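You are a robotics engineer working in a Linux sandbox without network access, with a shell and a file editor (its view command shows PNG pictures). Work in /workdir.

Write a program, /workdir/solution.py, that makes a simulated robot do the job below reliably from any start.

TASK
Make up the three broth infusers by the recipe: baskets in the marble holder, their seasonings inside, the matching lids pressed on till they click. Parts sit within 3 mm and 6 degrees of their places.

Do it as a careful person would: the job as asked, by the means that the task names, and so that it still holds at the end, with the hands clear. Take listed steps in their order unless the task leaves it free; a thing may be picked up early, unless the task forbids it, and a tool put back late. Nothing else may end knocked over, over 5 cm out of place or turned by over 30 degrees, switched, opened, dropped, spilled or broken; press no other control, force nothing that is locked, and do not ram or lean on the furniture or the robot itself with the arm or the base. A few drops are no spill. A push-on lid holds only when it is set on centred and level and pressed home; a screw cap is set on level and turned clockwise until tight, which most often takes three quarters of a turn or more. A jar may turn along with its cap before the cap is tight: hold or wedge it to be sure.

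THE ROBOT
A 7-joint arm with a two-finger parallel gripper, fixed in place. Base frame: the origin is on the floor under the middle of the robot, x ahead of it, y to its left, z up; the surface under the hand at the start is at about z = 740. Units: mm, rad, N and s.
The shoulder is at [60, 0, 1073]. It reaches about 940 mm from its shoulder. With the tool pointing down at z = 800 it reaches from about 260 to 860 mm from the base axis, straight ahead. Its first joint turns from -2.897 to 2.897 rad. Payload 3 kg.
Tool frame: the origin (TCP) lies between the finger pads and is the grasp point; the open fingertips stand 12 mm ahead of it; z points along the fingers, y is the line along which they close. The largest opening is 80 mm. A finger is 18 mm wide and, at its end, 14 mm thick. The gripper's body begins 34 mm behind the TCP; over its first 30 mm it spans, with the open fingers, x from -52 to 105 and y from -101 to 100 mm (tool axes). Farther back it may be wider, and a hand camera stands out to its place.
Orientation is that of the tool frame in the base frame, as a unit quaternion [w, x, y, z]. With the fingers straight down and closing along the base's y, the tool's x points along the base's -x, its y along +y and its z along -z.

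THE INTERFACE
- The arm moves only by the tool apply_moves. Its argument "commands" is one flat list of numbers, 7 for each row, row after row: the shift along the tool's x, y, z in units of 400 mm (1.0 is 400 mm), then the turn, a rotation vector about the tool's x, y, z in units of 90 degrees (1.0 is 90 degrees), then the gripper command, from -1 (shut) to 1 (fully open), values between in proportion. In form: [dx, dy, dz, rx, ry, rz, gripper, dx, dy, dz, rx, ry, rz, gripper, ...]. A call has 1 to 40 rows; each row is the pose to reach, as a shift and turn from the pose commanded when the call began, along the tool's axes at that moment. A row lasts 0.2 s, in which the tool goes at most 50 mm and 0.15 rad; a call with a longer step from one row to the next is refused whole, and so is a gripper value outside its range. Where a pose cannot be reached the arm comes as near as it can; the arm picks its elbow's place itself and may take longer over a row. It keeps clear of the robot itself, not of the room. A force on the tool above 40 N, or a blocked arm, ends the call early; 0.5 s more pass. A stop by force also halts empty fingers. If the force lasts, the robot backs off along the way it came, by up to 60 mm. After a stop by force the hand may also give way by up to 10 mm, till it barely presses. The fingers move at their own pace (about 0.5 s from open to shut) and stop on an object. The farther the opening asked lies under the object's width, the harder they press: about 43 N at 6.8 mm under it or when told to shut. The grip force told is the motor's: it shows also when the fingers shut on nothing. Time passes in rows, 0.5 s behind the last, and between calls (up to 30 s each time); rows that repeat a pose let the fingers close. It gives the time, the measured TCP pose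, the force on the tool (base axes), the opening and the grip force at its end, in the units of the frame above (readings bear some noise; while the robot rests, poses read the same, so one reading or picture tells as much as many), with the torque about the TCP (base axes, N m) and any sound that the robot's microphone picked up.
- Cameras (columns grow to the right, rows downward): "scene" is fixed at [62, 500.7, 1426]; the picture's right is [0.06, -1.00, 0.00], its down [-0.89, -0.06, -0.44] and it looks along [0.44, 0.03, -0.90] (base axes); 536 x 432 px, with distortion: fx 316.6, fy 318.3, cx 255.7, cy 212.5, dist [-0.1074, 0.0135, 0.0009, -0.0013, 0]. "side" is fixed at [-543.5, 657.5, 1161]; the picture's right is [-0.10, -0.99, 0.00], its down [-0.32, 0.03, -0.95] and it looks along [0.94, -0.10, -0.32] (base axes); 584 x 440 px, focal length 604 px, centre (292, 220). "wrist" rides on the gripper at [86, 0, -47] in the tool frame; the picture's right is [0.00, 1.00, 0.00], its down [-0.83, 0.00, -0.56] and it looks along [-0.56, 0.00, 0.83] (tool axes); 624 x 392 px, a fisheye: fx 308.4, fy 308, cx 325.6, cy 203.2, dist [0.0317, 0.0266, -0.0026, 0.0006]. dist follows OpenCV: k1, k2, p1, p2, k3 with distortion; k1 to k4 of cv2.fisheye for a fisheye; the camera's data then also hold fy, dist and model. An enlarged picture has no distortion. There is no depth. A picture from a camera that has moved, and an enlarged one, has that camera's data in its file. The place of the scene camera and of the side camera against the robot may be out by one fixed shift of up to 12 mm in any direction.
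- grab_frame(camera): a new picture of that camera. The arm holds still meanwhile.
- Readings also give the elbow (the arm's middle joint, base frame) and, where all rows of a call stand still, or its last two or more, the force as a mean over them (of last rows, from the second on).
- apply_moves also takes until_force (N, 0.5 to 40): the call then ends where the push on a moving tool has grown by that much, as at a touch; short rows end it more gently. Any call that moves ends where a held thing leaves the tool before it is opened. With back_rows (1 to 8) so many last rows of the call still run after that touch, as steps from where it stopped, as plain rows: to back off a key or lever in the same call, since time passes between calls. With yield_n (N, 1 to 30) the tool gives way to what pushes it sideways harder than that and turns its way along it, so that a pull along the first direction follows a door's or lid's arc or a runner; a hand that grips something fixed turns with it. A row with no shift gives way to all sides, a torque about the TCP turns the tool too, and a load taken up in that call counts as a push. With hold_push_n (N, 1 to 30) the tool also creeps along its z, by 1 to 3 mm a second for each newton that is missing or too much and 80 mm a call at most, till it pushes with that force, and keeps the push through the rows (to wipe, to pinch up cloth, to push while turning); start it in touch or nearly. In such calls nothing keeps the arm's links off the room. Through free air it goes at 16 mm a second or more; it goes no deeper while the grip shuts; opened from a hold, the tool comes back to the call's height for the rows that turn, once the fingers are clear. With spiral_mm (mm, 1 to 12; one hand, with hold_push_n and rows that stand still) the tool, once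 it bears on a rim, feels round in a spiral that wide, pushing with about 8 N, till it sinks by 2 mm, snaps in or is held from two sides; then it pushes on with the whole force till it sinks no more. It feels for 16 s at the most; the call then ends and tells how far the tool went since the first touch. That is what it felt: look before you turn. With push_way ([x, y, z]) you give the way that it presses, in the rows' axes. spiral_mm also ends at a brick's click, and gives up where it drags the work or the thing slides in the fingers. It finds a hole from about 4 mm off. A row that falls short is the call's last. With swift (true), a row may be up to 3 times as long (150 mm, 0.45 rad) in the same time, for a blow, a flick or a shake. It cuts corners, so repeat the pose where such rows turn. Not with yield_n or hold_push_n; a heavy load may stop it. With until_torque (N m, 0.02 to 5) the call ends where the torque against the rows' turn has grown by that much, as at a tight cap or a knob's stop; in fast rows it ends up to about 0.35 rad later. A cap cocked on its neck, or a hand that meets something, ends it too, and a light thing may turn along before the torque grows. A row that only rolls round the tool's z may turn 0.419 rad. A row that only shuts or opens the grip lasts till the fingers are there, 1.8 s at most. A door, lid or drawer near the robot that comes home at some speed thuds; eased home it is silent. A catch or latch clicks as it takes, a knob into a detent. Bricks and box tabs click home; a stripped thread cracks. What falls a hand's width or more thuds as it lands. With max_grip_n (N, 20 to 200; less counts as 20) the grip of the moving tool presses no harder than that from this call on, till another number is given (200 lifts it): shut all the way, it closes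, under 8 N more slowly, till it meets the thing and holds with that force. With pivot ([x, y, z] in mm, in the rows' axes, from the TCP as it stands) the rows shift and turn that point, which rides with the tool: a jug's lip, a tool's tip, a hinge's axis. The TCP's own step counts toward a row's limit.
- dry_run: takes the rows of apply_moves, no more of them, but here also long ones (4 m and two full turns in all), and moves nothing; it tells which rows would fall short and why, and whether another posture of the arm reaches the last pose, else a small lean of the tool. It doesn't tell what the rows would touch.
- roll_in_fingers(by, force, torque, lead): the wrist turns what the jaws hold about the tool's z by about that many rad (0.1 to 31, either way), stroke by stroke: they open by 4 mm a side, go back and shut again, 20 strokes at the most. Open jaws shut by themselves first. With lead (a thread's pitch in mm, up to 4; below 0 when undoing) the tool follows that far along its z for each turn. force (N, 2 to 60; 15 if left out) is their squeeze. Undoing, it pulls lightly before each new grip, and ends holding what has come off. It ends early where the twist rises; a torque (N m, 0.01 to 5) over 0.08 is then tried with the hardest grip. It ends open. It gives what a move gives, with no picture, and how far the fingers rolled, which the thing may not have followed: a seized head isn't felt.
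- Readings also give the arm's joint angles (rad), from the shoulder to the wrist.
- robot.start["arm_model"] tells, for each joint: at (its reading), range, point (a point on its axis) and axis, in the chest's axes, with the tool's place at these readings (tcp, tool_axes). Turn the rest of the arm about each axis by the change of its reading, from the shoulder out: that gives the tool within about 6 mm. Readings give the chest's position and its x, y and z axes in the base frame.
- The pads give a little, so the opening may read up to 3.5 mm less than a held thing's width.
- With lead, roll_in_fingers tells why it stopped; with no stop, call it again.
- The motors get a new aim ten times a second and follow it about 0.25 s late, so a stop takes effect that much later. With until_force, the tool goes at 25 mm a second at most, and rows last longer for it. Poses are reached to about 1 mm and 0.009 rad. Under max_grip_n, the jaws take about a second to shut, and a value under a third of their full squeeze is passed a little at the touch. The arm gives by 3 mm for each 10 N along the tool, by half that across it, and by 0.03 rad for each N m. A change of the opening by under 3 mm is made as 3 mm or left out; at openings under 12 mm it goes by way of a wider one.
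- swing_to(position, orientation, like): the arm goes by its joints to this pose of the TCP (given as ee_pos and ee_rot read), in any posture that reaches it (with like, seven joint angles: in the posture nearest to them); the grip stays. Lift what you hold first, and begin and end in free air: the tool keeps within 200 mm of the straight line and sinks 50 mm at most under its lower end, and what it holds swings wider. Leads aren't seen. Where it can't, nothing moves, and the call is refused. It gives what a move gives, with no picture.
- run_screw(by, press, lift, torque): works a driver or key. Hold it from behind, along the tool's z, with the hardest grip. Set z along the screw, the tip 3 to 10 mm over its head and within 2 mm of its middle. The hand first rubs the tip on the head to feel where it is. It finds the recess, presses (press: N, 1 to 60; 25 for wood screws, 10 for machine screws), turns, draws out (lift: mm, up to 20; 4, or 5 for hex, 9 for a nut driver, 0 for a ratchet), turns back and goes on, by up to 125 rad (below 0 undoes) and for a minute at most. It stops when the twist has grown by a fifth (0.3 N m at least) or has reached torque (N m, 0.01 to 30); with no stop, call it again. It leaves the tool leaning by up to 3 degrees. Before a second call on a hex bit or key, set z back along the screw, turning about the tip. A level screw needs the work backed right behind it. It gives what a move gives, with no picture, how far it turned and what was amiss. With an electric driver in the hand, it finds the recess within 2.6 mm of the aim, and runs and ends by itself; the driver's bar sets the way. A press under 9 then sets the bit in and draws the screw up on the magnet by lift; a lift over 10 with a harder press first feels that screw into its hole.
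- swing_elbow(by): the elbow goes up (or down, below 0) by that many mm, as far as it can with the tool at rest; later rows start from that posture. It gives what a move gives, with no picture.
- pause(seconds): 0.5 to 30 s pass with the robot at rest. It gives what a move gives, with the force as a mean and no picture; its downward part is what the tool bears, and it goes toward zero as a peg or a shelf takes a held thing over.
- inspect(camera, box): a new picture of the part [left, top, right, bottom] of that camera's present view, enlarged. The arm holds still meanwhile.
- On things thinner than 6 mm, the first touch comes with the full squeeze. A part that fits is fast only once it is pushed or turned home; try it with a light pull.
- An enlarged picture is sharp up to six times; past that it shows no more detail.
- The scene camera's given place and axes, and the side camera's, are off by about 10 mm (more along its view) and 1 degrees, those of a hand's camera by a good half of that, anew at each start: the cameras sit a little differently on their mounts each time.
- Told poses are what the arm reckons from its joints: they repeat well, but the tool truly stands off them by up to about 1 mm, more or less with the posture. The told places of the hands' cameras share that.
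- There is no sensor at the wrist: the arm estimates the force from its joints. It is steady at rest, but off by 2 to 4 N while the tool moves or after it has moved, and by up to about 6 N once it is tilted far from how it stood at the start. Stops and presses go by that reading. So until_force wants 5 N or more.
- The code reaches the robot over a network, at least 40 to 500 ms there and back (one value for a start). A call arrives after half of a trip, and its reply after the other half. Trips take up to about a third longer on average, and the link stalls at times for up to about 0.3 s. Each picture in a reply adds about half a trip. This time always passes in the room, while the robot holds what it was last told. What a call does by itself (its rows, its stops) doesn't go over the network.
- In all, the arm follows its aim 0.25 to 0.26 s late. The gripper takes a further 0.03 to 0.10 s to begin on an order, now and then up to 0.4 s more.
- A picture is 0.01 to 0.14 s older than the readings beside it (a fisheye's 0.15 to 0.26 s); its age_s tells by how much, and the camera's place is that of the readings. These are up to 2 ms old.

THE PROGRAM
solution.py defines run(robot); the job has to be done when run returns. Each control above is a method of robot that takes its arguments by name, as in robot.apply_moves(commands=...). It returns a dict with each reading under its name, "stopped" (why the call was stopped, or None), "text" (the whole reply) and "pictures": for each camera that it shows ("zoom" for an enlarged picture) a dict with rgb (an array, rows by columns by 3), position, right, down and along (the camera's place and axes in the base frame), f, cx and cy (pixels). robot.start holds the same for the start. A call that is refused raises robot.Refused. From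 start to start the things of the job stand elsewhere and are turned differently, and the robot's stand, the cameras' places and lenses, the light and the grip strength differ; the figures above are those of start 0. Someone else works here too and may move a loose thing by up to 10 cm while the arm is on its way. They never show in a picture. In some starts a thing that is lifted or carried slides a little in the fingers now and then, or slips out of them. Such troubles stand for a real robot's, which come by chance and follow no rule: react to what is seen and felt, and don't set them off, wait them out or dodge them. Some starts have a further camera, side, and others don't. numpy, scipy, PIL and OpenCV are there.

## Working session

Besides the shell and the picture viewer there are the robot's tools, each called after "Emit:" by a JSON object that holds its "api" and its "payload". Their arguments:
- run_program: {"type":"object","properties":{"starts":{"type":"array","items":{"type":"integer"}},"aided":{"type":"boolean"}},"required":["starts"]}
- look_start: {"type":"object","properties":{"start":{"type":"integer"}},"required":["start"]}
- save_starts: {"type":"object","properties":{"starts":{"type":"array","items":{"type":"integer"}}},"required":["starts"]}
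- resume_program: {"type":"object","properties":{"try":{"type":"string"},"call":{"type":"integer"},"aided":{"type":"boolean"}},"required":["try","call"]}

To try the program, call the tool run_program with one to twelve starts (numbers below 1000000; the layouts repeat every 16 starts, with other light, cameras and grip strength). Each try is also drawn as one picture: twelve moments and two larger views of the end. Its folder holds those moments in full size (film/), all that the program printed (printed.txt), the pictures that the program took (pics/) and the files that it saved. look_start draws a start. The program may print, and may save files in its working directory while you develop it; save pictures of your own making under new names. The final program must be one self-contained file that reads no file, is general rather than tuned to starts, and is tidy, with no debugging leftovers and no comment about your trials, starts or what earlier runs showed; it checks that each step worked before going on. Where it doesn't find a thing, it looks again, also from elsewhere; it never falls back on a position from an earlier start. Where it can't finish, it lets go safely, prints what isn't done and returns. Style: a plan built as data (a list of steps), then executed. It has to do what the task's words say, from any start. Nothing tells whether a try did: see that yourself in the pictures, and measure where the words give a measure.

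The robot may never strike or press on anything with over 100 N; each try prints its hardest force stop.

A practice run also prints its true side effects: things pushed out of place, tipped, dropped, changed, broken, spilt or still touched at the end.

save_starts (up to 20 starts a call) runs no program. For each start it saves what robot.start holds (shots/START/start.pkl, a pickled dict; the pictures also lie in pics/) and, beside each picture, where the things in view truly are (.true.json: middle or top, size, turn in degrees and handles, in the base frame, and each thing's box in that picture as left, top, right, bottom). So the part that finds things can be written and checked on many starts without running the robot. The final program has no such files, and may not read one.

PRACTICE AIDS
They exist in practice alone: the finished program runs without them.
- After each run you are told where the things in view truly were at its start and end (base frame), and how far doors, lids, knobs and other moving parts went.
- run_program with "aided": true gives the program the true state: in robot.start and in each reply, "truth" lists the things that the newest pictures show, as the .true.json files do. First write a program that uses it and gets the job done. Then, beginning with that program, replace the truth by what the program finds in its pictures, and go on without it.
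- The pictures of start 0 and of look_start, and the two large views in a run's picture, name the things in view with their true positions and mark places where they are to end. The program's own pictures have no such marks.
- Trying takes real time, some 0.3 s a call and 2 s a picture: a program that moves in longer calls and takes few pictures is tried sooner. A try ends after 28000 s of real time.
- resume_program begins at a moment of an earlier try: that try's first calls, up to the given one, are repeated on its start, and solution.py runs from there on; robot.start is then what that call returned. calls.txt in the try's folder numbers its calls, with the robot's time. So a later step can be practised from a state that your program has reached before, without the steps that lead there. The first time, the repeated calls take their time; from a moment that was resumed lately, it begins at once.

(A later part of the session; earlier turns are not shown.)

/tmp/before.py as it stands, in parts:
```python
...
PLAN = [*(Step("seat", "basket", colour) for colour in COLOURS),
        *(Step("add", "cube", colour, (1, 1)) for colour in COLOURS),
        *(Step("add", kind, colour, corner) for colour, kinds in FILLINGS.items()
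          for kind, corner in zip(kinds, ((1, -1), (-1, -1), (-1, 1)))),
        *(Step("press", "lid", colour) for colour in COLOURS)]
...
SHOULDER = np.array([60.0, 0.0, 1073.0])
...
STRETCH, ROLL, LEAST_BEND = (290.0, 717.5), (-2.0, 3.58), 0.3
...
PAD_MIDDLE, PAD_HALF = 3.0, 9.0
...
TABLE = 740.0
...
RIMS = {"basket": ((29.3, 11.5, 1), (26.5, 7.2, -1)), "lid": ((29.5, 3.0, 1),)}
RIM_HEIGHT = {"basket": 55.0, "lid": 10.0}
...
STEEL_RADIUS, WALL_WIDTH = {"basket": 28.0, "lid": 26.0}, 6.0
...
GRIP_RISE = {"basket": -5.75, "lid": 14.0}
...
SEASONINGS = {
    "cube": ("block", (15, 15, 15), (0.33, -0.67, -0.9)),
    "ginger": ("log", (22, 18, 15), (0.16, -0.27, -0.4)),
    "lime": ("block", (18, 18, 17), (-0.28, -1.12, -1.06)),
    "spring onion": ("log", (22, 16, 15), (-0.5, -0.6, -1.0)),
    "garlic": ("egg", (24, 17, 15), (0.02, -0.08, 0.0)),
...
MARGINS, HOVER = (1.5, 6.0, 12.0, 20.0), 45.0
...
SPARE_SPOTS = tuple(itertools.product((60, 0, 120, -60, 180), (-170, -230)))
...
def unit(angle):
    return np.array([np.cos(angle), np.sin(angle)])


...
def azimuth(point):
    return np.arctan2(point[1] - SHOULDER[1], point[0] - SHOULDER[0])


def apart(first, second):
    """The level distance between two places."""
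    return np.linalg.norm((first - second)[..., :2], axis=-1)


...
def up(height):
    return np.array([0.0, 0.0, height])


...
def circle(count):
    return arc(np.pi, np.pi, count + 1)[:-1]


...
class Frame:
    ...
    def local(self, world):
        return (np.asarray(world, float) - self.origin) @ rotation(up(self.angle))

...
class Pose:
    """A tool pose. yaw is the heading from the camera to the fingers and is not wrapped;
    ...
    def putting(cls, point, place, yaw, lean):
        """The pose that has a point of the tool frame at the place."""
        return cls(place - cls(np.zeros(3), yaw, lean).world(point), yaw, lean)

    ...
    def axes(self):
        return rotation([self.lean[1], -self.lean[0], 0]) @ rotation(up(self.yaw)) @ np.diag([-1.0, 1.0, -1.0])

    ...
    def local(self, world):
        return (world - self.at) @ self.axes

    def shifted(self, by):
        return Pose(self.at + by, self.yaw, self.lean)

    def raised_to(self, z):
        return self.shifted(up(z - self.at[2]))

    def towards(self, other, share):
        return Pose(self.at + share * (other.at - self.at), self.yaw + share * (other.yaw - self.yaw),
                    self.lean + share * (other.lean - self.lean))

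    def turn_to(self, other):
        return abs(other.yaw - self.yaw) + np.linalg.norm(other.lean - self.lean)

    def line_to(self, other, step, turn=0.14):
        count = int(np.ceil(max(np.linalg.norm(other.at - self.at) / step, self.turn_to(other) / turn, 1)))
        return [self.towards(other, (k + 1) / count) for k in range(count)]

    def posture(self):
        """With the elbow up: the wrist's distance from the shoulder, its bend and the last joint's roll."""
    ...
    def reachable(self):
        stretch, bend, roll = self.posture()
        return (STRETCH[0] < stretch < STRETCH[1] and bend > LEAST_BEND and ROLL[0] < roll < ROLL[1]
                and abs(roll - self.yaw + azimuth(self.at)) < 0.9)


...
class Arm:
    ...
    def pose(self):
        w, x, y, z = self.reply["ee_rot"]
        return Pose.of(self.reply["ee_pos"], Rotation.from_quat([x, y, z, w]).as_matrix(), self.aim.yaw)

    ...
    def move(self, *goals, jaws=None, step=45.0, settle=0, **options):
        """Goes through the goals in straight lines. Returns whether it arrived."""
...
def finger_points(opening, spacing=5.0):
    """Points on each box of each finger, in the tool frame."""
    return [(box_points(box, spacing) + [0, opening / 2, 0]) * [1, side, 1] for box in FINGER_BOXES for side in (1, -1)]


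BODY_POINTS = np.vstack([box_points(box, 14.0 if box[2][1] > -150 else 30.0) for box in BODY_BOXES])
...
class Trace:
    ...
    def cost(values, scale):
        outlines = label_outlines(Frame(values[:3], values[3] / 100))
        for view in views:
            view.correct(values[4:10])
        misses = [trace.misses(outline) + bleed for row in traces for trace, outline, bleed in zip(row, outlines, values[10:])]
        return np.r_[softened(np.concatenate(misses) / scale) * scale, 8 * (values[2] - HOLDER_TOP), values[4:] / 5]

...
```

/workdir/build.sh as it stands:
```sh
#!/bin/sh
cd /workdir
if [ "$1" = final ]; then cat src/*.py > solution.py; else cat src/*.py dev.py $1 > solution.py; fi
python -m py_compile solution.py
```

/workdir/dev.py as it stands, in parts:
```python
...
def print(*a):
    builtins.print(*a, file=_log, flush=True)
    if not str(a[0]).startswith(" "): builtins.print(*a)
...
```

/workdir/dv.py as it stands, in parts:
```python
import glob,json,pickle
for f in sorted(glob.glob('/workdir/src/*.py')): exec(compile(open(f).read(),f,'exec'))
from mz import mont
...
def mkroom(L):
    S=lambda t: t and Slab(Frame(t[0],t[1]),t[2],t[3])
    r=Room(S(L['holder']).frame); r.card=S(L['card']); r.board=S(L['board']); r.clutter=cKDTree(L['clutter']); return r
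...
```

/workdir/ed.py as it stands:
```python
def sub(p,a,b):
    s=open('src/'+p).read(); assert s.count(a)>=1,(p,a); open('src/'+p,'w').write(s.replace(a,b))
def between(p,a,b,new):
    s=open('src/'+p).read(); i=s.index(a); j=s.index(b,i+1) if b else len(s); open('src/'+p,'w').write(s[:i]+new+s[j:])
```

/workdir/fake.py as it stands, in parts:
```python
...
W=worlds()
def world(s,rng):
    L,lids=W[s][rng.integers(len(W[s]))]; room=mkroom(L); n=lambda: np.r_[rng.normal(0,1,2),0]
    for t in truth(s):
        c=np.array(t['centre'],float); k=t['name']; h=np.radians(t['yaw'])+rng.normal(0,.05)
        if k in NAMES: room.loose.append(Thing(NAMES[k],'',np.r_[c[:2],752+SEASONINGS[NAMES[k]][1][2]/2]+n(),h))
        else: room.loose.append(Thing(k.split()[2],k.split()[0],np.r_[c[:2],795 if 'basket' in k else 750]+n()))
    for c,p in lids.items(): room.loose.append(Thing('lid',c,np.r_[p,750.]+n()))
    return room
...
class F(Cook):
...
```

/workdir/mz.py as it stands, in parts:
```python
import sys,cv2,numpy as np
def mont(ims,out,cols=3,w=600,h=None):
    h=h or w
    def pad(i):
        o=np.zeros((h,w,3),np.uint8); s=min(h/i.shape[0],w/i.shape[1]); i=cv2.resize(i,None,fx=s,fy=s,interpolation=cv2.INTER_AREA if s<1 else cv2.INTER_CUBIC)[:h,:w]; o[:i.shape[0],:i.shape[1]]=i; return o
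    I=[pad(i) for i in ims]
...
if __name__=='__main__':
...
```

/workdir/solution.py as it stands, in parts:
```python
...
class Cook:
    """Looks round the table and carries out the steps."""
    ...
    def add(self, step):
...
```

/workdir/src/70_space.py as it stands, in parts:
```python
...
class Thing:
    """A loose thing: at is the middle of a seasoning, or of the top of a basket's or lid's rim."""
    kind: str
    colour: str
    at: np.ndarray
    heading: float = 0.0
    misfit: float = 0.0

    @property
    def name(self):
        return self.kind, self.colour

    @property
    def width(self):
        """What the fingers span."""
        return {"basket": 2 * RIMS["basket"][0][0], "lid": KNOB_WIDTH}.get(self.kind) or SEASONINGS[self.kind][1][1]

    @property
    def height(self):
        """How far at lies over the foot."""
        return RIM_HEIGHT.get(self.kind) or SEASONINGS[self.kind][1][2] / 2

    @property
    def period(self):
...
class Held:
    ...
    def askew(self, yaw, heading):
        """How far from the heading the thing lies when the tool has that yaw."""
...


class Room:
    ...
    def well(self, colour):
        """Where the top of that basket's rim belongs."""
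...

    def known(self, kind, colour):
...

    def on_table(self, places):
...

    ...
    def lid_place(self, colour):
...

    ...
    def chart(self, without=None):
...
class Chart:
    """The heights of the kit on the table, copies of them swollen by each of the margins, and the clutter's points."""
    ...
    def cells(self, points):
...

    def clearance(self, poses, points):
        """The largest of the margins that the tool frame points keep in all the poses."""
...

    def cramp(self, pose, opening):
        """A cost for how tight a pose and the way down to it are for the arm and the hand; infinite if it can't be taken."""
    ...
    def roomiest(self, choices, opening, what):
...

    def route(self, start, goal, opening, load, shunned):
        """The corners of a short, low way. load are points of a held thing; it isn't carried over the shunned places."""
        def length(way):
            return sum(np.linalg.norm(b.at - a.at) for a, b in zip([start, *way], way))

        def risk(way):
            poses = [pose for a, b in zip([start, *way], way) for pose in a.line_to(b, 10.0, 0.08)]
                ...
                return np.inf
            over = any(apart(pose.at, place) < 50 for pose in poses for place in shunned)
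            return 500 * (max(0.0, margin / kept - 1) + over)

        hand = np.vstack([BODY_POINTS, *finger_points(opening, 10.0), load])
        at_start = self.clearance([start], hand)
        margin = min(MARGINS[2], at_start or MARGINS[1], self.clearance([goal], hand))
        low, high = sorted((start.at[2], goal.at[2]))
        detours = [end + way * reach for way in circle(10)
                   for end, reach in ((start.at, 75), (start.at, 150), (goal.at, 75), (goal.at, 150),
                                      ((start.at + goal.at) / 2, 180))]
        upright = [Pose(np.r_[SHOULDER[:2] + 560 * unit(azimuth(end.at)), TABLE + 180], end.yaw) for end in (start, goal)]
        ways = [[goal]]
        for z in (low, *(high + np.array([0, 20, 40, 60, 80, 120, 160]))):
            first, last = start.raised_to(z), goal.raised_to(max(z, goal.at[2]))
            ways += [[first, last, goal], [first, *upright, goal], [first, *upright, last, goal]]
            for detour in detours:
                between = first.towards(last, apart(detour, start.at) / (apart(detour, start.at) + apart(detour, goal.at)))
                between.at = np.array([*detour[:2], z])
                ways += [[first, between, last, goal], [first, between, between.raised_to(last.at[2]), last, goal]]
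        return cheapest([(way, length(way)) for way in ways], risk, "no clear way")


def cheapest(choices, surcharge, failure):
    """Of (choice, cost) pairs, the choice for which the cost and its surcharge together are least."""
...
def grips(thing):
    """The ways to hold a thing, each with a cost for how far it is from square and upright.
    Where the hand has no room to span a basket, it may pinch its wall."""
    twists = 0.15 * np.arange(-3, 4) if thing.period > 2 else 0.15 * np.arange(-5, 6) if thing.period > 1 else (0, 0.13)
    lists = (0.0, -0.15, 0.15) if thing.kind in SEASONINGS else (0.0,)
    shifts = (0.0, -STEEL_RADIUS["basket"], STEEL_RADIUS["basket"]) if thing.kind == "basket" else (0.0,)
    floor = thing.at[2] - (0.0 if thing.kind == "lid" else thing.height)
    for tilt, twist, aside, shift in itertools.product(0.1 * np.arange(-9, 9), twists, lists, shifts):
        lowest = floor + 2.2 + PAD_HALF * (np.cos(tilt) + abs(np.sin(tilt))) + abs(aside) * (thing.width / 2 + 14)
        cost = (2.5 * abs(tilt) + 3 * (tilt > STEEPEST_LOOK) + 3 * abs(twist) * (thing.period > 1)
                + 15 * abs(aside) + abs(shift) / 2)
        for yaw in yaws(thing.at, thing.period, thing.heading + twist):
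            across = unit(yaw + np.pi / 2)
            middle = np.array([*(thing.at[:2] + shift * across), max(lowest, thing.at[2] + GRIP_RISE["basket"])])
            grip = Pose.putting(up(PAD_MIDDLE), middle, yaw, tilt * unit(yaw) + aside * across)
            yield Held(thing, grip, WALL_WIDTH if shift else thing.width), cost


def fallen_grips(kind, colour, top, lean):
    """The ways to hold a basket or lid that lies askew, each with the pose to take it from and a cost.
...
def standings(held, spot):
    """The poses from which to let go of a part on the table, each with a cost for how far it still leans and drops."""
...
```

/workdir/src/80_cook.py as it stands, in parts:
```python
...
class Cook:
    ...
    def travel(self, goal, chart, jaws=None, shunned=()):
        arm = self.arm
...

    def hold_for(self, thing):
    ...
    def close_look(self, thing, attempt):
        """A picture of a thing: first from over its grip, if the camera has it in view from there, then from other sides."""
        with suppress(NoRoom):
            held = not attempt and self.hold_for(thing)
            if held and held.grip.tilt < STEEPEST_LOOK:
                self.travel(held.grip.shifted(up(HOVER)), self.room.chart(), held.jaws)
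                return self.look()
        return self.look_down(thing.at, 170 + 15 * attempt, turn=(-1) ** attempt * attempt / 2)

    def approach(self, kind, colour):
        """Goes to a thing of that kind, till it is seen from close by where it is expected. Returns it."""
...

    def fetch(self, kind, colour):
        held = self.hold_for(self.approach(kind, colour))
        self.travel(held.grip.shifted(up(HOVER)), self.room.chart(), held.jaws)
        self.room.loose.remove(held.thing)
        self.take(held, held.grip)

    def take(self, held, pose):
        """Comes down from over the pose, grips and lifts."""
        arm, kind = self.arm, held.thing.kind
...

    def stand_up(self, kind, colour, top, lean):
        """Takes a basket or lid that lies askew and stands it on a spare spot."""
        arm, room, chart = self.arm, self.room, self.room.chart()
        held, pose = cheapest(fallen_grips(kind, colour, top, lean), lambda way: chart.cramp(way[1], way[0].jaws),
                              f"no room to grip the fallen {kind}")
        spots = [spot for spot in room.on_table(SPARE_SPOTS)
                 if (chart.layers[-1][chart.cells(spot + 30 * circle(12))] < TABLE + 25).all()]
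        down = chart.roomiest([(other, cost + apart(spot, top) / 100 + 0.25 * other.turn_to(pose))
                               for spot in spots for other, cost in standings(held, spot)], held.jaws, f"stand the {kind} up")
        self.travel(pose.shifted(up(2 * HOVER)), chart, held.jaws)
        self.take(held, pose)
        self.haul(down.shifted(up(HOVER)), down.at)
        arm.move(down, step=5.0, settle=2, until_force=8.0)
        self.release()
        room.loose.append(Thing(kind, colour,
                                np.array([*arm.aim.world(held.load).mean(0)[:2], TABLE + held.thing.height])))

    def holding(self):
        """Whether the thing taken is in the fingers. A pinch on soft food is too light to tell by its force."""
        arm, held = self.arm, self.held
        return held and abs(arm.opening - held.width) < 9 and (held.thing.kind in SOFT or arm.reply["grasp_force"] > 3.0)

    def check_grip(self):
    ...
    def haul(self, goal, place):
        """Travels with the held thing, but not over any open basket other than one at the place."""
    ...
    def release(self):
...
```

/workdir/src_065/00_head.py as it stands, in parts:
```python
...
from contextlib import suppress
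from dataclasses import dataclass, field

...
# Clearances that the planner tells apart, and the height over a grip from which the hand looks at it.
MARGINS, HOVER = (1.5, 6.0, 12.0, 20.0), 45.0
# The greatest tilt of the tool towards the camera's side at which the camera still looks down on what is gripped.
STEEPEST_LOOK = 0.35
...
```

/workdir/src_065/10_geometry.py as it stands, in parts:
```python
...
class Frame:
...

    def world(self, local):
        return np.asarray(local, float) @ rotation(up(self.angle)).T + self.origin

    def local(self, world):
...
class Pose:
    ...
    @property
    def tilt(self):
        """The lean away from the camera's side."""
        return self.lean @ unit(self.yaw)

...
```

```bash
cd /workdir && cp -r src src_067 && cat > t61.py <<'EOF'
"""Carry heights per layout. t61.py SEED"""
import sys, time
from multiprocessing import Pool
from fake import *
import dv
_route=dv.Chart.route
rec=[]
def route(self,start,goal,opening,load,shunned):
    t=time.time(); way=_route(self,start,goal,opening,load,shunned)
    if len(load):
        P=[start,*way]; hand=np.vstack([BODY_POINTS,*finger_points(opening,10.0),load])
        poses=[p for a,b in zip(P,way) for p in a.line_to(b,10.0,0.08)]
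        rec.append((max(p.world(load)[:,2].min()-TABLE for p in P),sum(np.linalg.norm(b.at-a.at) for a,b in zip(P,way)),self.clearance(poses,hand),time.time()-t))
    return way
dv.Chart.route=route
def one(s):
    rng=np.random.default_rng([int(sys.argv[1]),s]); np.random.seed(1); room=world(s,rng); c=F(room); out=[]; food=[]; T=0
    for st in PLAN:
        rec.clear(); getattr(c,st.action)(st); {"seat":c.seated,"add":c.added,"press":c.pressed}[st.action](st)
        h=max(r[0] for r in rec); T=max(T,max(r[3] for r in rec))
        if st.action=='add': food.append(h)
        else: out.append(f"{st.colour[0]}{st.kind[0]} h{h:3.0f} L{sum(r[1] for r in rec):4.0f} m{min(r[2] for r in rec):2.0f}")
    return f"{s:2d} "+' | '.join(out)+f" | food {np.mean(food):.0f}/{max(food):.0f} {T:.1f}s"
with Pool(4) as p: print('\n'.join(p.map(one,range(16))))
EOF
nproc; time OMP_NUM_THREADS=1 python t61.py 0
```

```text
2multiprocessing.pool.RemoteTraceback: 
"""
Traceback (most recent call last):
  File "/workdir/t61.py", line 19, in one
    rec.clear(); getattr(c,st.action)(st); {"seat":c.seated,"add":c.added,"press":c.pressed}[st.action](st)
                 ~~~~~~~~~~~~~~~~~~~~^^^^
  File "/workdir/src/80_cook.py", line 364, in press
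    self.fetch(step.kind, step.colour)
    ~~~~~~~~~~^^^^^^^^^^^^^^^^^^^^^^^^
  File "/workdir/src/80_cook.py", line 206, in fetch
    held = self.hold_for(self.approach(kind, colour))
  File "/workdir/src/80_cook.py", line 182, in hold_for
    return cheapest(choices, lambda held: chart.cramp(held.grip, held.jaws), f"no room to grip the {thing.kind}")
  File "/workdir/src/70_space.py", line 233, in cheapest
    raise NoRoom(failure)
dv.NoRoom: no room to grip the lid
"""

The above exception was the direct cause of the following exception:

Traceback (most recent call last):
  File "/workdir/t61.py", line 24, in <module>
    with Pool(4) as p: print('\n'.join(p.map(one,range(16))))
                                       ~~~~~^^^^^^^^^^^^^^^
dv.NoRoom: no room to grip the lid

real	3m6.748s
user	5m55.669s
sys	0m10.538s
```

```bash
cd /workdir && python - <<'EOF'
s=open('t61.py').read()
a=s.index("        rec.clear(); getattr"); b=s.index("        h=max(r[0]")
s=s[:a]+'''        rec.clear()
        if st.action=='add' and not FOOD:
            room.loose.remove(room.known(st.kind,'')[0]); continue
        try: getattr(c,st.action)(st); {"seat":c.seated,"add":c.added,"press":c.pressed}[st.action](st)
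        except Trouble as t:
            out.append(f"!!{st.colour}{st.kind} {t} {c.last_seen.round()} r{apart(c.last_seen,SHOULDER):.0f}"); break
'''+s[b:]
s=s.replace("rec=[]\n","rec=[]; FOOD=len(sys.argv)>2\n").replace("food=[]","food=[0]").replace("Pool(4)","Pool(2)")
open('t61.py','w').write(s)
EOF
time OMP_NUM_THREADS=1 python t61.py 0
```

```text
 0 gb h 46 L 146 m12 | rb h 66 L 310 m12 | yb h 46 L 473 m12 | gl h103 L 176 m12 | rl h104 L 355 m12 | yl h103 L 515 m12 | food 0/0 1.7s
 1 gb h 46 L 205 m12 | rb h 66 L 307 m12 | yb h 46 L 459 m12 | gl h103 L 251 m12 | rl h103 L 458 m12 | yl h103 L 466 m12 | food 0/0 1.8s
 2 gb h 46 L 211 m12 | rb h126 L 431 m12 | yb h 86 L 481 m12 | gl h103 L 320 m12 | rl h104 L 423 m12 | yl h103 L 484 m12 | food 0/0 2.3s
 3 gb h 46 L 227 m12 | rb h126 L 403 m12 | yb h 46 L 460 m12 | gl h103 L 263 m12 | rl h104 L 391 m12 | yl h103 L 508 m12 | food 0/0 1.8s
 4 gb h 46 L 205 m12 | rb h 46 L 274 m12 | yb h 86 L 466 m12 | gl h103 L 263 m12 | rl h103 L 408 m12 | yl h103 L 526 m12 | food 0/0 1.9s
 5 gb h 46 L 147 m12 | rb h 46 L 279 m12 | yb h 86 L 447 m12 | gl h103 L 202 m12 | rl h103 L 408 m12 | yl h103 L 514 m12 | food 0/0 1.7s
 6 gb h 46 L 162 m12 | rb h 86 L 319 m12 | yb h 46 L 476 m12 | gl h103 L 361 m12 | rl h103 L 389 m12 | yl h103 L 512 m12 | food 0/0 1.7s
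 7 gb h 46 L 219 m12 | rb h 86 L 332 m12 | yb h 46 L 477 m12 | gl h103 L 369 m12 | rl h103 L 425 m12 | yl h103 L 641 m12 | food 0/0 2.0s
 8 gb h 46 L 197 m12 | rb h 66 L 324 m12 | yb h 86 L 462 m12 | gl h103 L 335 m12 | rl h103 L 273 m12 | yl h103 L 627 m12 | food 0/0 1.5s
 9 gb h 46 L 220 m12 | rb h126 L 348 m12 | yb h 46 L 464 m12 | gl h103 L 340 m12 | rl h103 L 382 m12 | yl h103 L 470 m12 | food 0/0 1.7s
10 gb h 46 L 133 m12 | rb h106 L 352 m12 | yb h 46 L 460 m12 | gl h103 L 346 m12 | rl h103 L 311 m12 | yl h103 L 596 m12 | food 0/0 1.6s
11 gb h 46 L 155 m12 | rb h106 L 374 m12 | yb h 46 L 467 m12 | gl h103 L 384 m12 | rl h103 L 321 m12 | yl h103 L 609 m12 | food 0/0 1.8s
12 gb h 46 L 170 m12 | rb h 86 L 354 m12 | yb h 46 L 458 m12 | gl h103 L 309 m12 | rl h103 L 434 m12 | yl h103 L 463 m12 | food 0/0 2.0s
13 gb h 46 L 171 m12 | rb h 46 L 278 m12 | yb h 46 L 463 m12 | gl h103 L 241 m12 | rl h103 L 334 m12 | !!yellowlid no room to grip the lid [742. 556. 750.] r880 | food 0/0 1.9s
14 gb h 46 L 202 m12 | rb h 46 L 282 m12 | yb h 46 L 461 m12 | gl h103 L 311 m12 | rl h103 L 391 m12 | yl h143 L 502 m12 | food 0/0 2.4s
15 gb h 46 L 200 m12 | rb h 46 L 224 m12 | yb h 86 L 464 m12 | gl h103 L 331 m12 | rl h104 L 481 m12 | yl h103 L 496 m12 | food 0/0 2.0s
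real	1m24.189s
user	2m20.475s
sys	0m4.442s
```

```bash
cd /workdir && cat > t62.py <<'EOF'
"""Share of noisy worlds in which each thing can be gripped, and the worst cost. t62.py N layouts.."""
import sys
from multiprocessing import Pool
from fake import *
N=int(sys.argv[1]); KINDS=os.environ.get('K','basket,lid').split(',')
def one(s):
    res={}
    for k in range(N):
        rng=np.random.default_rng([k,s]); room=world(s,rng); c=F(room)
        for st in PLAN:
            th=min(room.known(st.kind,st.colour if st.kind in RIMS else ''),key=lambda t:apart(t.at,room.holder.frame.origin))
            if st.kind in KINDS or 'food' in KINDS and st.action=='add':
                ch=room.chart(without=th)
                try: h=c.hold_for(th); v=(ch.cramp(h.grip,h.jaws),h.grip.tilt,h.grip.posture()[0])
                except NoRoom: v=None
                res.setdefault(st.colour[0]+st.kind[:3],[]).append(v)
            room.loose.remove(th)
            if st.action=='seat': room.baskets[st.colour]=Thing('basket',st.colour,room.well(st.colour))
            if st.action=='press': room.lids[st.colour]=Thing('lid',st.colour,room.lid_place(st.colour))
    out=[]
    for n,vs in res.items():
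        ok=[v for v in vs if v]; w=max(ok) if ok else (99,0,0)
        if len(ok)<len(vs) or w[0]>2.5: out.append(f"{n} fail {len(vs)-len(ok)}/{len(vs)} cramp {w[0]:.1f} tilt {w[1]:.1f} st {w[2]:.0f}")
    return f"{s:2d} ({len(W[s])}) "+' | '.join(out)
with Pool(2) as p: print('\n'.join(p.map(one,[int(a) for a in sys.argv[2:]] or range(16),1)))
EOF
rm -f worlds.pkl; time OMP_NUM_THREADS=1 python t62.py 10; python - <<'EOF'
from fake import *
for L,lids in W[13]:
    room=mkroom(L); print(L['card'][0].round(1),round(np.degrees(L['card'][1]),2),'lid in card frame',room.card.frame.local([741,555,750.]).round(1),lids)
EOF
```

```text
 0 (2) 
 1 (3) 
 2 (5) 
 3 (4) 
 4 (6) 
 5 (3) 
 6 (4) 
 7 (2) 
 8 (4) 
 9 (4) 
10 (4) 
11 (3) rbas fail 0/10 cramp 5.0 tilt -0.7 st 716
12 (2) 
13 (2) ylid fail 1/10 cramp 5.1 tilt -0.8 st 717
14 (3) 
15 (4) 
[649.9 571.2 740. ] -46.28 lid in card frame [74.6 54.6 10. ] {'green': (669.0, 376.0), 'red': (457.0, 269.0)}
[649.6 570.8 740. ] -46.2 lid in card frame [74.7 55.  10. ] {'red': (457.0, 269.0), 'green': (668.0, 376.0)}
real	2m23.243s
user	4m24.304s
sys	0m7.807s
```

```bash
cd /workdir && cat > t63.py <<'EOF'
import sys
from fake import *
s,kind,col=int(sys.argv[1]),sys.argv[2],sys.argv[3]
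room=world(s,np.random.default_rng([0,s])); th=room.known(kind,col)[0]; ch=room.chart(without=th)
print(th.at, room.card.frame.local(th.at))
az=azimuth(th.at); rel=np.arange(-2.8,3.7,0.07)
print('      '+''.join(f"{r:<10.1f}" for r in rel[::10]))
floor = th.at[2] - (0.0 if kind == "lid" else th.height)
for tilt in np.arange(-1.1,0.95,0.05):
    row=''
    for r in rel:
        yaw=az+r; low=floor+2.2+PAD_HALF*(np.cos(tilt)+abs(np.sin(tilt)))
        g=Pose.putting(up(PAD_MIDDLE),np.r_[th.at[:2],max(low,th.at[2]+GRIP_RISE['basket'])],yaw,tilt*unit(yaw))
        P=[g.shifted(up(z)) for z in np.linspace(0,HOVER,5)]
        st,b,ro=g.posture()
        if st>=STRETCH[1]: row+='.'; continue
        if not (g.reachable() and P[-1].reachable()): row+='b' if min(b,P[-1].posture()[1])<=LEAST_BEND else 'r'; continue
        k=ch.clearance(P,BODY_POINTS)
        row+='#' if not k else 'f' if not ch.clearance(P,np.vstack(finger_points(th.width+17))) else str(MARGINS.index(k))
    if set(row)!={'.'}: print(f"{tilt:5.2f} {row}")
EOF
python t63.py 13 lid yellow; python t63.py 11 basket red
```

```text
[742.13 555.92 750.  ] [74.79 56.46  9.97]
      -2.8      -2.1      -1.4      -0.7      -0.0      0.7       1.4       2.1       2.8       3.5       
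-1.10 b...............................................................................bb...b..bbr..
-1.05 b...............................................................................bbb..b..bb...
-1.00 .................................................................................bbb.b.bbb...
-0.95 .................................................................................bbb.b.bbb...
-0.90 ..................................................................................bbbbbbb....
-0.85 ....................................................................................bbb......
-0.80 .....................................................................................b.......
-0.75 rrr...........................................................................###bbbbbbbbbrrr
-0.70 rrr...........................................................................####bbbbbbbrrr.
-0.65 rr.............................................................................#####bbb#rrrr.
-0.60 .................................................................................#######rr...
-0.55 ....................................................................................###......
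 0.55 .......................................###...................................................
 0.60 ....................................########0................................................
 0.65 ..................................#####bbb#####..............................................
 0.70 .................................####bbbbbbb####.............................................
 0.75 .................................###bbbbbbbbb###.............................................
 0.80 ........................................b....................................................
 0.85 .......................................bbb...................................................
 0.90 .....................................bbbbbbb.................................................
[671.62 612.19 795.  ] [66.95 95.94 55.03]
      -2.8      -2.1      -1.4      -0.7      -0.0      0.7       1.4       2.1       2.8       3.5       
-1.10 rrrrrrrrr...............................................................rrrrrrrrrb.rrrrr..rrr
-1.05 brrrrrrrr...............................................................rrrrrrrrbb.rrrrrbbbrr
-1.00 brrrrrrr2...............................................................#rrrrrrrbbbbbbbbb.brr
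-0.95 brrrrrrr2...............................................................#rrrrrrrb.bbbbbbbbbrr
-0.90 .#rrrrr3.................................................................#rrrrr#.bbbbbbbbb.rr
-0.85 .#rrr223.................................................................###rrr#...bbbbb..rrr
-0.80 r#001122.................................................................########..bbbb..brrr
-0.75 rr#01122.................................................................########bbbbbbbbbrrr
-0.70 rrr01122.................................................................########bbbbbbbbbrrr
-0.65 rrrr011...................................................................########bbbbbbbrrrr
-0.60 rrrrr11...................................................................##########bbb#rrrrr
-0.55 rrrrrr.....................................................................#############rrrrr
-0.50 rrrrr.......................................................................#############rrrr
-0.45 rrr...........................................................................###########rrrr
-0.40 r...............................................................................##########...
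 0.40 ....................................#########................................................
 0.45 .................................###############.............................................
 0.50 ...............................##################0...........................................
 0.55 ..............................###################00..........................................
 0.60 .............................##########bbb##########.........................................
 0.65 .............................########bbbbbbb########.........................................
 0.70 ............................########bbbbbbbbb########........................................
 0.75 ............................########bbbbbbbbb########........................................
 0.80 ............................########b.bbbbb.b########........................................
 0.85 ............................###rrr#...bbbbb...#rrr###........................................
 0.90 ............................#rrrrr#.bbbbbbbbb.#rrrrr#........................................
```

```bash
cd /workdir
cat > t64.py <<'EOF'
"""Map of grips beside the card. t64.py layout kind"""
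import sys
from multiprocessing import Pool
from fake import *
def can(ch,th,tilts,asides,shifts):
    floor = th.at[2] - (0.0 if th.kind == "lid" else th.height); az=azimuth(th.at)
    for aside,tilt,shift in itertools.product(asides,tilts,shifts):
        low=floor+2.2+PAD_HALF*(np.cos(tilt)+abs(np.sin(tilt)))+abs(aside)*(th.width/2+14)
        for yaw in az+np.arange(-2.1,3.6,0.13):
            ac=unit(yaw+np.pi/2); lean=tilt*unit(yaw)+aside*ac
            if apart(th.at,SHOULDER)>820 and lean@unit(az)<0.05: continue
            g=Pose.putting(up(PAD_MIDDLE),np.r_[th.at[:2]+shift*ac,max(low,th.at[2]+GRIP_RISE['basket'])],yaw,lean)
            if ch.cramp(g,(WALL_WIDTH if shift else th.width)+17)<np.inf: return True
def job(a):
    s,kind=a; room=world(s,np.random.default_rng([0,s])); room.loose=[]; ch=room.chart(); T=0.1*np.arange(-9,9); out=[f"layout {s} {kind}; u=35..185"]
    for v in range(140,-21,-20):
        row=''
        for u in range(35,190,15):
            th=Thing(kind,'red',room.card.frame.world([u,v,RIM_HEIGHT[kind]])); r=apart(th.at,SHOULDER)
            if r>915: row+='  '; continue
            c='o' if can(ch,th,T,[0],[0]) else 'w' if kind=='basket' and can(ch,th,T,[0],[-28,28]) else '1' if can(ch,th,T,[-.15,.15],[0]) else '2' if can(ch,th,T,[-.3,.3],[0]) else '3' if can(ch,th,T,[-.45,.45],[0]) else '.'
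            row+=c+("'" if r>885 else ' ')
        out.append(f"{v:4d} {row}")
    return '\n'.join(out)
with Pool(2) as p: print('\n'.join(p.map(job,[(13,'lid'),(13,'basket'),(2,'lid'),(2,'basket')],1)))
EOF
time OMP_NUM_THREADS=1 timeout 550 python t64.py
```

```text
layout 13 lid; u=35..185
 140                       
 120                       
 100                       
  80 .'.'.'.'.'.'.'.'.'    
  60 3 1 1 1 2'2'1'3'.'.'.'
  40 1 o o o o o o o o o o 
  20 o o o o o o o o o o o 
   0 o o o o o o o o o o o 
 -20 o o o o o o o o o o o 
layout 13 basket; u=35..185
 140                       
 120                       
 100                       
  80 .'.'.'.'.'.'.'.'.'    
  60 w w o o o'o'o'o'o'o'w'
  40 o o o o o o o o o o o 
  20 o o o o o o o o o o o 
   0 o o o o o o o o o o o 
 -20 o o o o o o o o o o o 
layout 2 lid; u=35..185
 140                       
 120 .'.'.'.'              
 100 .'.'.'.'.'.'.'.'.'.'.'
  80 3 2 1 1 1 o o o o 1'2'
  60 1 o o o o o o o o o o 
  40 o o o o o o o o o o o 
  20 o o o o o o o o o o o 
   0 o o o o o o o o o o o 
 -20 o o o o o o o o o o o 
layout 2 basket; u=35..185
 140                       
 120 .'.'.'.'              
 100 .'.'w'w'w'w'w'w'.'.'.'
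  80 w w o o o o o o o o'o'
  60 w o o o o o o o o o o 
  40 o o o o o o o o o o o 
  20 o o o o o o o o o o o 
   0 o o o o o o o o o o o 
 -20 o o o o o o o o o o o 
real	0m28.491s
user	0m40.925s
sys	0m0.300s
```

```bash
cd /workdir && python - <<'EOF'
from ed import *
sub('70_space.py','''    Where the hand has no room to span a basket, it may pinch its wall."""''',
'''    Where the hand has no other room, it may pinch a basket's wall or lean sideways over a lid."""''')
sub('70_space.py','''    lists = (0.0, -0.15, 0.15) if thing.kind in SEASONINGS else (0.0,)
''','''    lists = {"basket": (0.0,), "lid": 0.15 * np.arange(-2, 3)}.get(thing.kind, (0.0, -0.15, 0.15))
''')
sub('70_space.py','''                + 15 * abs(aside) + abs(shift) / 2)''','''                + (150 if thing.kind == "lid" else 15) * abs(aside) + abs(shift) / 2)''')
sub('70_space.py','''        def length(way):
            return sum(np.linalg.norm(b.at - a.at) for a, b in zip([start, *way], way))
''','''        def length(way):
            climb = max(pose.at[2] for pose in way) - high if len(load) else 0.0
            return sum(np.linalg.norm(b.at - a.at) for a, b in zip([start, *way], way)) + CLIMB_COST * max(climb, 0.0)
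''')
import glob
f=[f for f in glob.glob('src/*.py') if 'MARGINS, HOVER =' in open(f).read()][0][4:]
sub(f,'''# The greatest tilt of the tool''','''# The detour that is worth making to carry a thing one mm lower.
CLIMB_COST = 6.0
# The greatest tilt of the tool''')
f=[f for f in glob.glob('src/*.py') if 'def tilt(self)' in open(f).read()][0][4:]
sub(f,'''    def world(self, local):
        return local @ self.axes.T + self.at
''','''    @property
    def skew(self):
        """The lean along the line on which the fingers close."""
        return self.lean @ unit(self.yaw + np.pi / 2)

    def world(self, local):
        return local @ self.axes.T + self.at
''')
between('80_cook.py','    def fetch(self','        self.travel(held.grip.shifted(up(HOVER)), self.room.chart(), held.jaws)\n        self.room.loose.remove','''    def fetch(self, kind, colour):
        """Takes a thing of that kind. A lid that can't be gripped square where it stands is first set out."""
        held = self.hold_for(self.approach(kind, colour))
        if kind == "lid" and abs(held.grip.skew) > 0.1:
            self.room.loose.remove(held.thing)
            self.set_out(held, held.grip)
            held = self.hold_for(self.approach(kind, colour))
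''')
between('80_cook.py','    def stand_up(self','    def holding(self','''    def stand_up(self, kind, colour, top, lean):
        """Sets out a basket or lid that lies askew."""
        chart = self.room.chart()
        self.set_out(*cheapest(fallen_grips(kind, colour, top, lean), lambda way: chart.cramp(way[1], way[0].jaws),
                               f"no room to grip the fallen {kind}"))

    def set_out(self, held, pose):
        """Takes a basket or lid from the pose and stands it on a spare spot."""
        arm, room, chart, thing = self.arm, self.room, self.room.chart(), held.thing
        spots = [spot for spot in room.on_table(SPARE_SPOTS)
                 if (chart.layers[-1][chart.cells(spot + 30 * circle(12))] < TABLE + 25).all()]
        down = chart.roomiest([(other, cost + apart(spot, thing.at) / 100 + 0.25 * other.turn_to(pose))
                               for spot in spots for other, cost in standings(held, spot)],
                              held.jaws, f"stand the {thing.kind} up")
        self.travel(pose.shifted(up(2 * HOVER)), chart, held.jaws)
        self.take(held, pose)
        self.haul(down.shifted(up(HOVER)), down.at)
        arm.move(down, step=5.0, settle=2, until_force=8.0)
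        room.loose.append(Thing(*thing.name, np.array([*arm.aim.world(held.load).mean(0)[:2], TABLE + thing.height])))
        self.release()

''')
EOF
diff -r src_067 src | head -120; time OMP_NUM_THREADS=1 timeout 560 python t61.py 0 | cut -c1-175
```

```text
diff -r src_067/00_head.py src/00_head.py
92a93,94
> # The detour that is worth making to carry a thing one mm lower.
> CLIMB_COST = 6.0
diff -r src_067/10_geometry.py src/10_geometry.py
103a104,108
>     @property
>     def skew(self):
>         """The lean along the line on which the fingers close."""
>         return self.lean @ unit(self.yaw + np.pi / 2)
> 
diff -r src_067/70_space.py src/70_space.py
194c194,195
<             return sum(np.linalg.norm(b.at - a.at) for a, b in zip([start, *way], way))
---
>             climb = max(pose.at[2] for pose in way) - high if len(load) else 0.0
>             return sum(np.linalg.norm(b.at - a.at) for a, b in zip([start, *way], way)) + CLIMB_COST * max(climb, 0.0)
239c240
<     Where the hand has no room to span a basket, it may pinch its wall."""
---
>     Where the hand has no other room, it may pinch a basket's wall or lean sideways over a lid."""
241c242
<     lists = (0.0, -0.15, 0.15) if thing.kind in SEASONINGS else (0.0,)
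---
>     lists = {"basket": (0.0,), "lid": 0.15 * np.arange(-2, 3)}.get(thing.kind, (0.0, -0.15, 0.15))
247c248
<                 + 15 * abs(aside) + abs(shift) / 2)
---
>                 + (150 if thing.kind == "lid" else 15) * abs(aside) + abs(shift) / 2)
diff -r src_067/80_cook.py src/80_cook.py
205a206
>         """Takes a thing of that kind. A lid that can't be gripped square where it stands is first set out."""
206a208,211
>         if kind == "lid" and abs(held.grip.skew) > 0.1:
>             self.room.loose.remove(held.thing)
>             self.set_out(held, held.grip)
>             held = self.hold_for(self.approach(kind, colour))
225,228c230,237
<         """Takes a basket or lid that lies askew and stands it on a spare spot."""
<         arm, room, chart = self.arm, self.room, self.room.chart()
<         held, pose = cheapest(fallen_grips(kind, colour, top, lean), lambda way: chart.cramp(way[1], way[0].jaws),
<                               f"no room to grip the fallen {kind}")
---
>         """Sets out a basket or lid that lies askew."""
>         chart = self.room.chart()
>         self.set_out(*cheapest(fallen_grips(kind, colour, top, lean), lambda way: chart.cramp(way[1], way[0].jaws),
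>                                f"no room to grip the fallen {kind}"))
> 
>     def set_out(self, held, pose):
>         """Takes a basket or lid from the pose and stands it on a spare spot."""
>         arm, room, chart, thing = self.arm, self.room, self.room.chart(), held.thing
231,232c240,242
<         down = chart.roomiest([(other, cost + apart(spot, top) / 100 + 0.25 * other.turn_to(pose))
<                                for spot in spots for other, cost in standings(held, spot)], held.jaws, f"stand the {kind} up")
---
>         down = chart.roomiest([(other, cost + apart(spot, thing.at) / 100 + 0.25 * other.turn_to(pose))
>                                for spot in spots for other, cost in standings(held, spot)],
>                               held.jaws, f"stand the {thing.kind} up")
236a247
>         room.loose.append(Thing(*thing.name, np.array([*arm.aim.world(held.load).mean(0)[:2], TABLE + thing.height])))
238,239d248
<         room.loose.append(Thing(kind, colour,
<                                 np.array([*arm.aim.world(held.load).mean(0)[:2], TABLE + held.thing.height])))
 0 gb h 46 L 146 m12 | rb h 46 L 368 m12 | yb h 46 L 473 m12 | gl h103 L 176 m12 | rl h104 L 355 m12 | yl h103 L 515 m12 | food 0/0 0.5s
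 1 gb h 46 L 205 m12 | rb h 66 L 307 m12 | yb h 46 L 459 m12 | gl h103 L 251 m12 | rl h103 L 458 m12 | yl h103 L 466 m12 | food 0/0 1.1s
 2 gb h 46 L 211 m12 | rb h126 L 431 m12 | yb h 86 L 481 m12 | gl h103 L 320 m12 | rl h104 L 423 m12 | yl h103 L 484 m12 | food 0/0 2.9s
 3 gb h 46 L 227 m12 | rb h 86 L 497 m12 | yb h 46 L 460 m12 | gl h103 L 263 m12 | rl h104 L 391 m12 | yl h103 L 508 m12 | food 0/0 1.6s
 4 gb h 46 L 205 m12 | rb h 46 L 274 m12 | yb h 46 L 476 m12 | gl h103 L 263 m12 | rl h103 L 408 m12 | yl h103 L 526 m12 | food 0/0 0.5s
 5 gb h 46 L 147 m12 | rb h 46 L 279 m12 | yb h 46 L 459 m12 | gl h103 L 202 m12 | rl h103 L 408 m12 | yl h103 L 514 m12 | food 0/0 0.5s
 6 gb h 46 L 162 m12 | rb h 86 L 319 m12 | yb h 46 L 476 m12 | gl h103 L 361 m12 | rl h103 L 389 m12 | yl h103 L 512 m12 | food 0/0 0.9s
 7 gb h 46 L 219 m12 | rb h 86 L 332 m12 | yb h 46 L 477 m12 | gl h103 L 369 m12 | rl h103 L 425 m12 | yl h103 L 641 m12 | food 0/0 1.0s
 8 gb h 46 L 197 m12 | rb h 46 L 401 m12 | yb h 46 L 473 m12 | gl h103 L 335 m12 | rl h103 L 273 m12 | yl h103 L 627 m12 | food 0/0 0.7s
 9 gb h 46 L 220 m12 | rb h 86 L 408 m12 | yb h 46 L 464 m12 | gl h103 L 340 m12 | rl h103 L 382 m12 | yl h103 L 470 m12 | food 0/0 0.9s
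10 gb h 46 L 133 m12 | rb h106 L 352 m12 | yb h 46 L 460 m12 | gl h103 L 346 m12 | rl h103 L 311 m12 | yl h103 L 596 m12 | food 0/0 1.7s
11 gb h 46 L 155 m12 | rb h 86 L 421 m12 | yb h 46 L 467 m12 | gl h103 L 384 m12 | rl h103 L 321 m12 | yl h103 L 609 m12 | food 0/0 3.0s
12 gb h 46 L 170 m12 | rb h 86 L 354 m12 | yb h 46 L 458 m12 | gl h103 L 309 m12 | rl h103 L 434 m12 | yl h103 L 463 m12 | food 0/0 2.2s
13 gb h 46 L 171 m12 | rb h 46 L 278 m12 | yb h 46 L 463 m12 | gl h103 L 241 m12 | rl h103 L 334 m12 | yl h103 L 700 m12 | food 0/0 0.4s
14 gb h 46 L 202 m12 | rb h 46 L 282 m12 | yb h 46 L 461 m12 | gl h103 L 311 m12 | rl h103 L 391 m12 | yl h143 L 502 m12 | food 0/0 3.0s
15 gb h 46 L 200 m12 | rb h 46 L 224 m12 | yb h 46 L 465 m12 | gl h103 L 331 m12 | rl h104 L 481 m12 | yl h103 L 496 m12 | food 0/0 0.6s
real	1m27.772s
user	2m25.690s
sys	0m4.039s
```

```bash
cd /workdir && cp -r src /tmp/src_one && python - <<'EOF'
from ed import *
between('70_space.py','        detours = [end + way','        upright = [Pose','''        rings = [np.vstack([end.at + reach * circle(10) for reach in (75, 150)]) for end in (start, goal)]
        detours = [[corner] for corner in np.vstack([*rings, (start.at + goal.at) / 2 + 180 * circle(10)])]
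        detours += itertools.product(*rings) if len(load) else ()
''')
between('70_space.py','            for detour in detours:','        return cheapest([(way, length','''            for corners in detours:
                run = np.cumsum(apart(np.array([start.at, *corners]), np.array([*corners, goal.at])))
                turns = [replace(first.towards(last, part / run[-1]), at=np.array([*corner[:2], z]))
                         for corner, part in zip(corners, run)]
                ways.append([first, *turns, last, goal])
                if z < goal.at[2]:
                    ways.append([first, *turns, turns[-1].raised_to(goal.at[2]), goal])
''')
sub('00_head.py','from dataclasses import dataclass, field','from dataclasses import dataclass, field, replace')
EOF
time OMP_NUM_THREADS=1 timeout 570 python t61.py 0 | cut -c1-175
```

```text
 0 gb h 46 L 146 m12 | rb h 46 L 297 m12 | yb h 46 L 397 m12 | gl h103 L 176 m12 | rl h104 L 355 m12 | yl h103 L 515 m12 | food 0/0 0.7s
 1 gb h 46 L 205 m12 | rb h 46 L 273 m12 | yb h 46 L 388 m12 | gl h103 L 251 m12 | rl h103 L 458 m12 | yl h103 L 466 m12 | food 0/0 0.7s
 2 gb h 46 L 211 m12 | rb h 46 L 307 m12 | yb h 46 L 410 m12 | gl h103 L 320 m12 | rl h104 L 423 m12 | yl h103 L 484 m12 | food 0/0 0.8s
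 3 gb h 46 L 227 m12 | rb h 86 L 465 m12 | yb h 46 L 378 m12 | gl h103 L 263 m12 | rl h104 L 391 m12 | yl h103 L 508 m12 | food 0/0 6.3s
 4 gb h 46 L 205 m12 | rb h 46 L 274 m12 | yb h 46 L 403 m12 | gl h103 L 263 m12 | rl h103 L 408 m12 | yl h103 L 526 m12 | food 0/0 0.7s
 5 gb h 46 L 147 m12 | rb h 46 L 279 m12 | yb h 46 L 380 m12 | gl h103 L 202 m12 | rl h103 L 408 m12 | yl h103 L 514 m12 | food 0/0 0.6s
 6 gb h 46 L 162 m12 | rb h 86 L 319 m12 | yb h 46 L 404 m12 | gl h103 L 361 m12 | rl h103 L 389 m12 | yl h103 L 512 m12 | food 0/0 3.8s
 7 gb h 46 L 219 m12 | rb h 46 L 383 m12 | yb h 46 L 406 m12 | gl h103 L 369 m12 | rl h103 L 425 m12 | yl h103 L 641 m12 | food 0/0 1.3s
 8 gb h 46 L 197 m12 | rb h 46 L 291 m12 | yb h 46 L 399 m12 | gl h103 L 335 m12 | rl h103 L 273 m12 | yl h103 L 627 m12 | food 0/0 0.6s
 9 gb h 46 L 220 m12 | rb h 86 L 298 m12 | yb h 46 L 385 m12 | gl h103 L 340 m12 | rl h103 L 382 m12 | yl h103 L 470 m12 | food 0/0 2.9s
10 gb h 46 L 133 m12 | rb h 46 L 292 m12 | yb h 46 L 446 m12 | gl h103 L 346 m12 | rl h103 L 311 m12 | yl h103 L 596 m12 | food 0/0 1.7s
11 gb h 46 L 155 m12 | rb h 66 L 508 m12 | yb h 46 L 390 m12 | gl h103 L 379 m12 | rl h103 L 321 m12 | yl h103 L 609 m12 | food 0/0 9.3s
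12 gb h 46 L 170 m12 | rb h 86 L 354 m12 | yb h 46 L 377 m12 | gl h103 L 309 m12 | rl h103 L 434 m12 | yl h103 L 463 m12 | food 0/0 6.4s
13 gb h 46 L 171 m12 | rb h 46 L 278 m12 | yb h 46 L 386 m12 | gl h103 L 241 m12 | rl h103 L 334 m12 | yl h103 L 700 m12 | food 0/0 0.6s
14 gb h 46 L 202 m12 | rb h 46 L 282 m12 | yb h 46 L 391 m12 | gl h103 L 311 m12 | rl h103 L 391 m12 | yl h103 L 488 m12 | food 0/0 1.0s
15 gb h 46 L 200 m12 | rb h 46 L 224 m12 | yb h 46 L 394 m12 | gl h103 L 331 m12 | rl h104 L 481 m12 | yl h103 L 496 m12 | food 0/0 0.9s
real	1m37.545s
user	2m52.122s
sys	0m3.640s
```

```bash
cd /workdir
cat > x11.py <<'EOF'
# ---- experiment: each lid is first gripped skew; no food
PLAN = [s for s in PLAN if s.action != "add"]
_grips, _out, _set_out = grips, set(), Cook.set_out
_least = {"green": 0.1, "red": 0.25, "yellow": 0.25}
def grips(thing):
    for held, cost in _grips(thing):
        if thing.kind != "lid" or thing.name in _out or abs(held.grip.skew) > _least[thing.colour]:
            yield held, cost
def _xset(c, held, pose):
    print("   set out", held.thing.name, round(held.grip.skew, 2), round(held.grip.tilt, 2)); _out.add(held.thing.name)
    _set_out(c, held, pose)
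Cook.set_out = _xset
EOF
./build.sh x11.py; (OMP_NUM_THREADS=1 python fake.py 3 1 0 0 1 2 3 4 5 6 7 > /tmp/fa.txt 2>&1 &) ; OMP_NUM_THREADS=1 timeout 560 python fake.py 3 1 0 8 9 10 11 12 13 14 15; cat /tmp/fa.txt
```

```text
8 3 top869 20s 
9 3 top878 34s 
10 3 top868 33s 
11 3 top878 34s 
12 3 top878 29s 
13 3 top890 37s 
14 3 top870 28s 
15 3 top869 26s 
0 3 top869 21s 
1 3 top869 26s 
2 3 top870 34s 
3 3 top878 30s 
4 3 top869 23s 
5 3 top870 25s 
6 3 top878 32s 
7 3 top870 23s 
```

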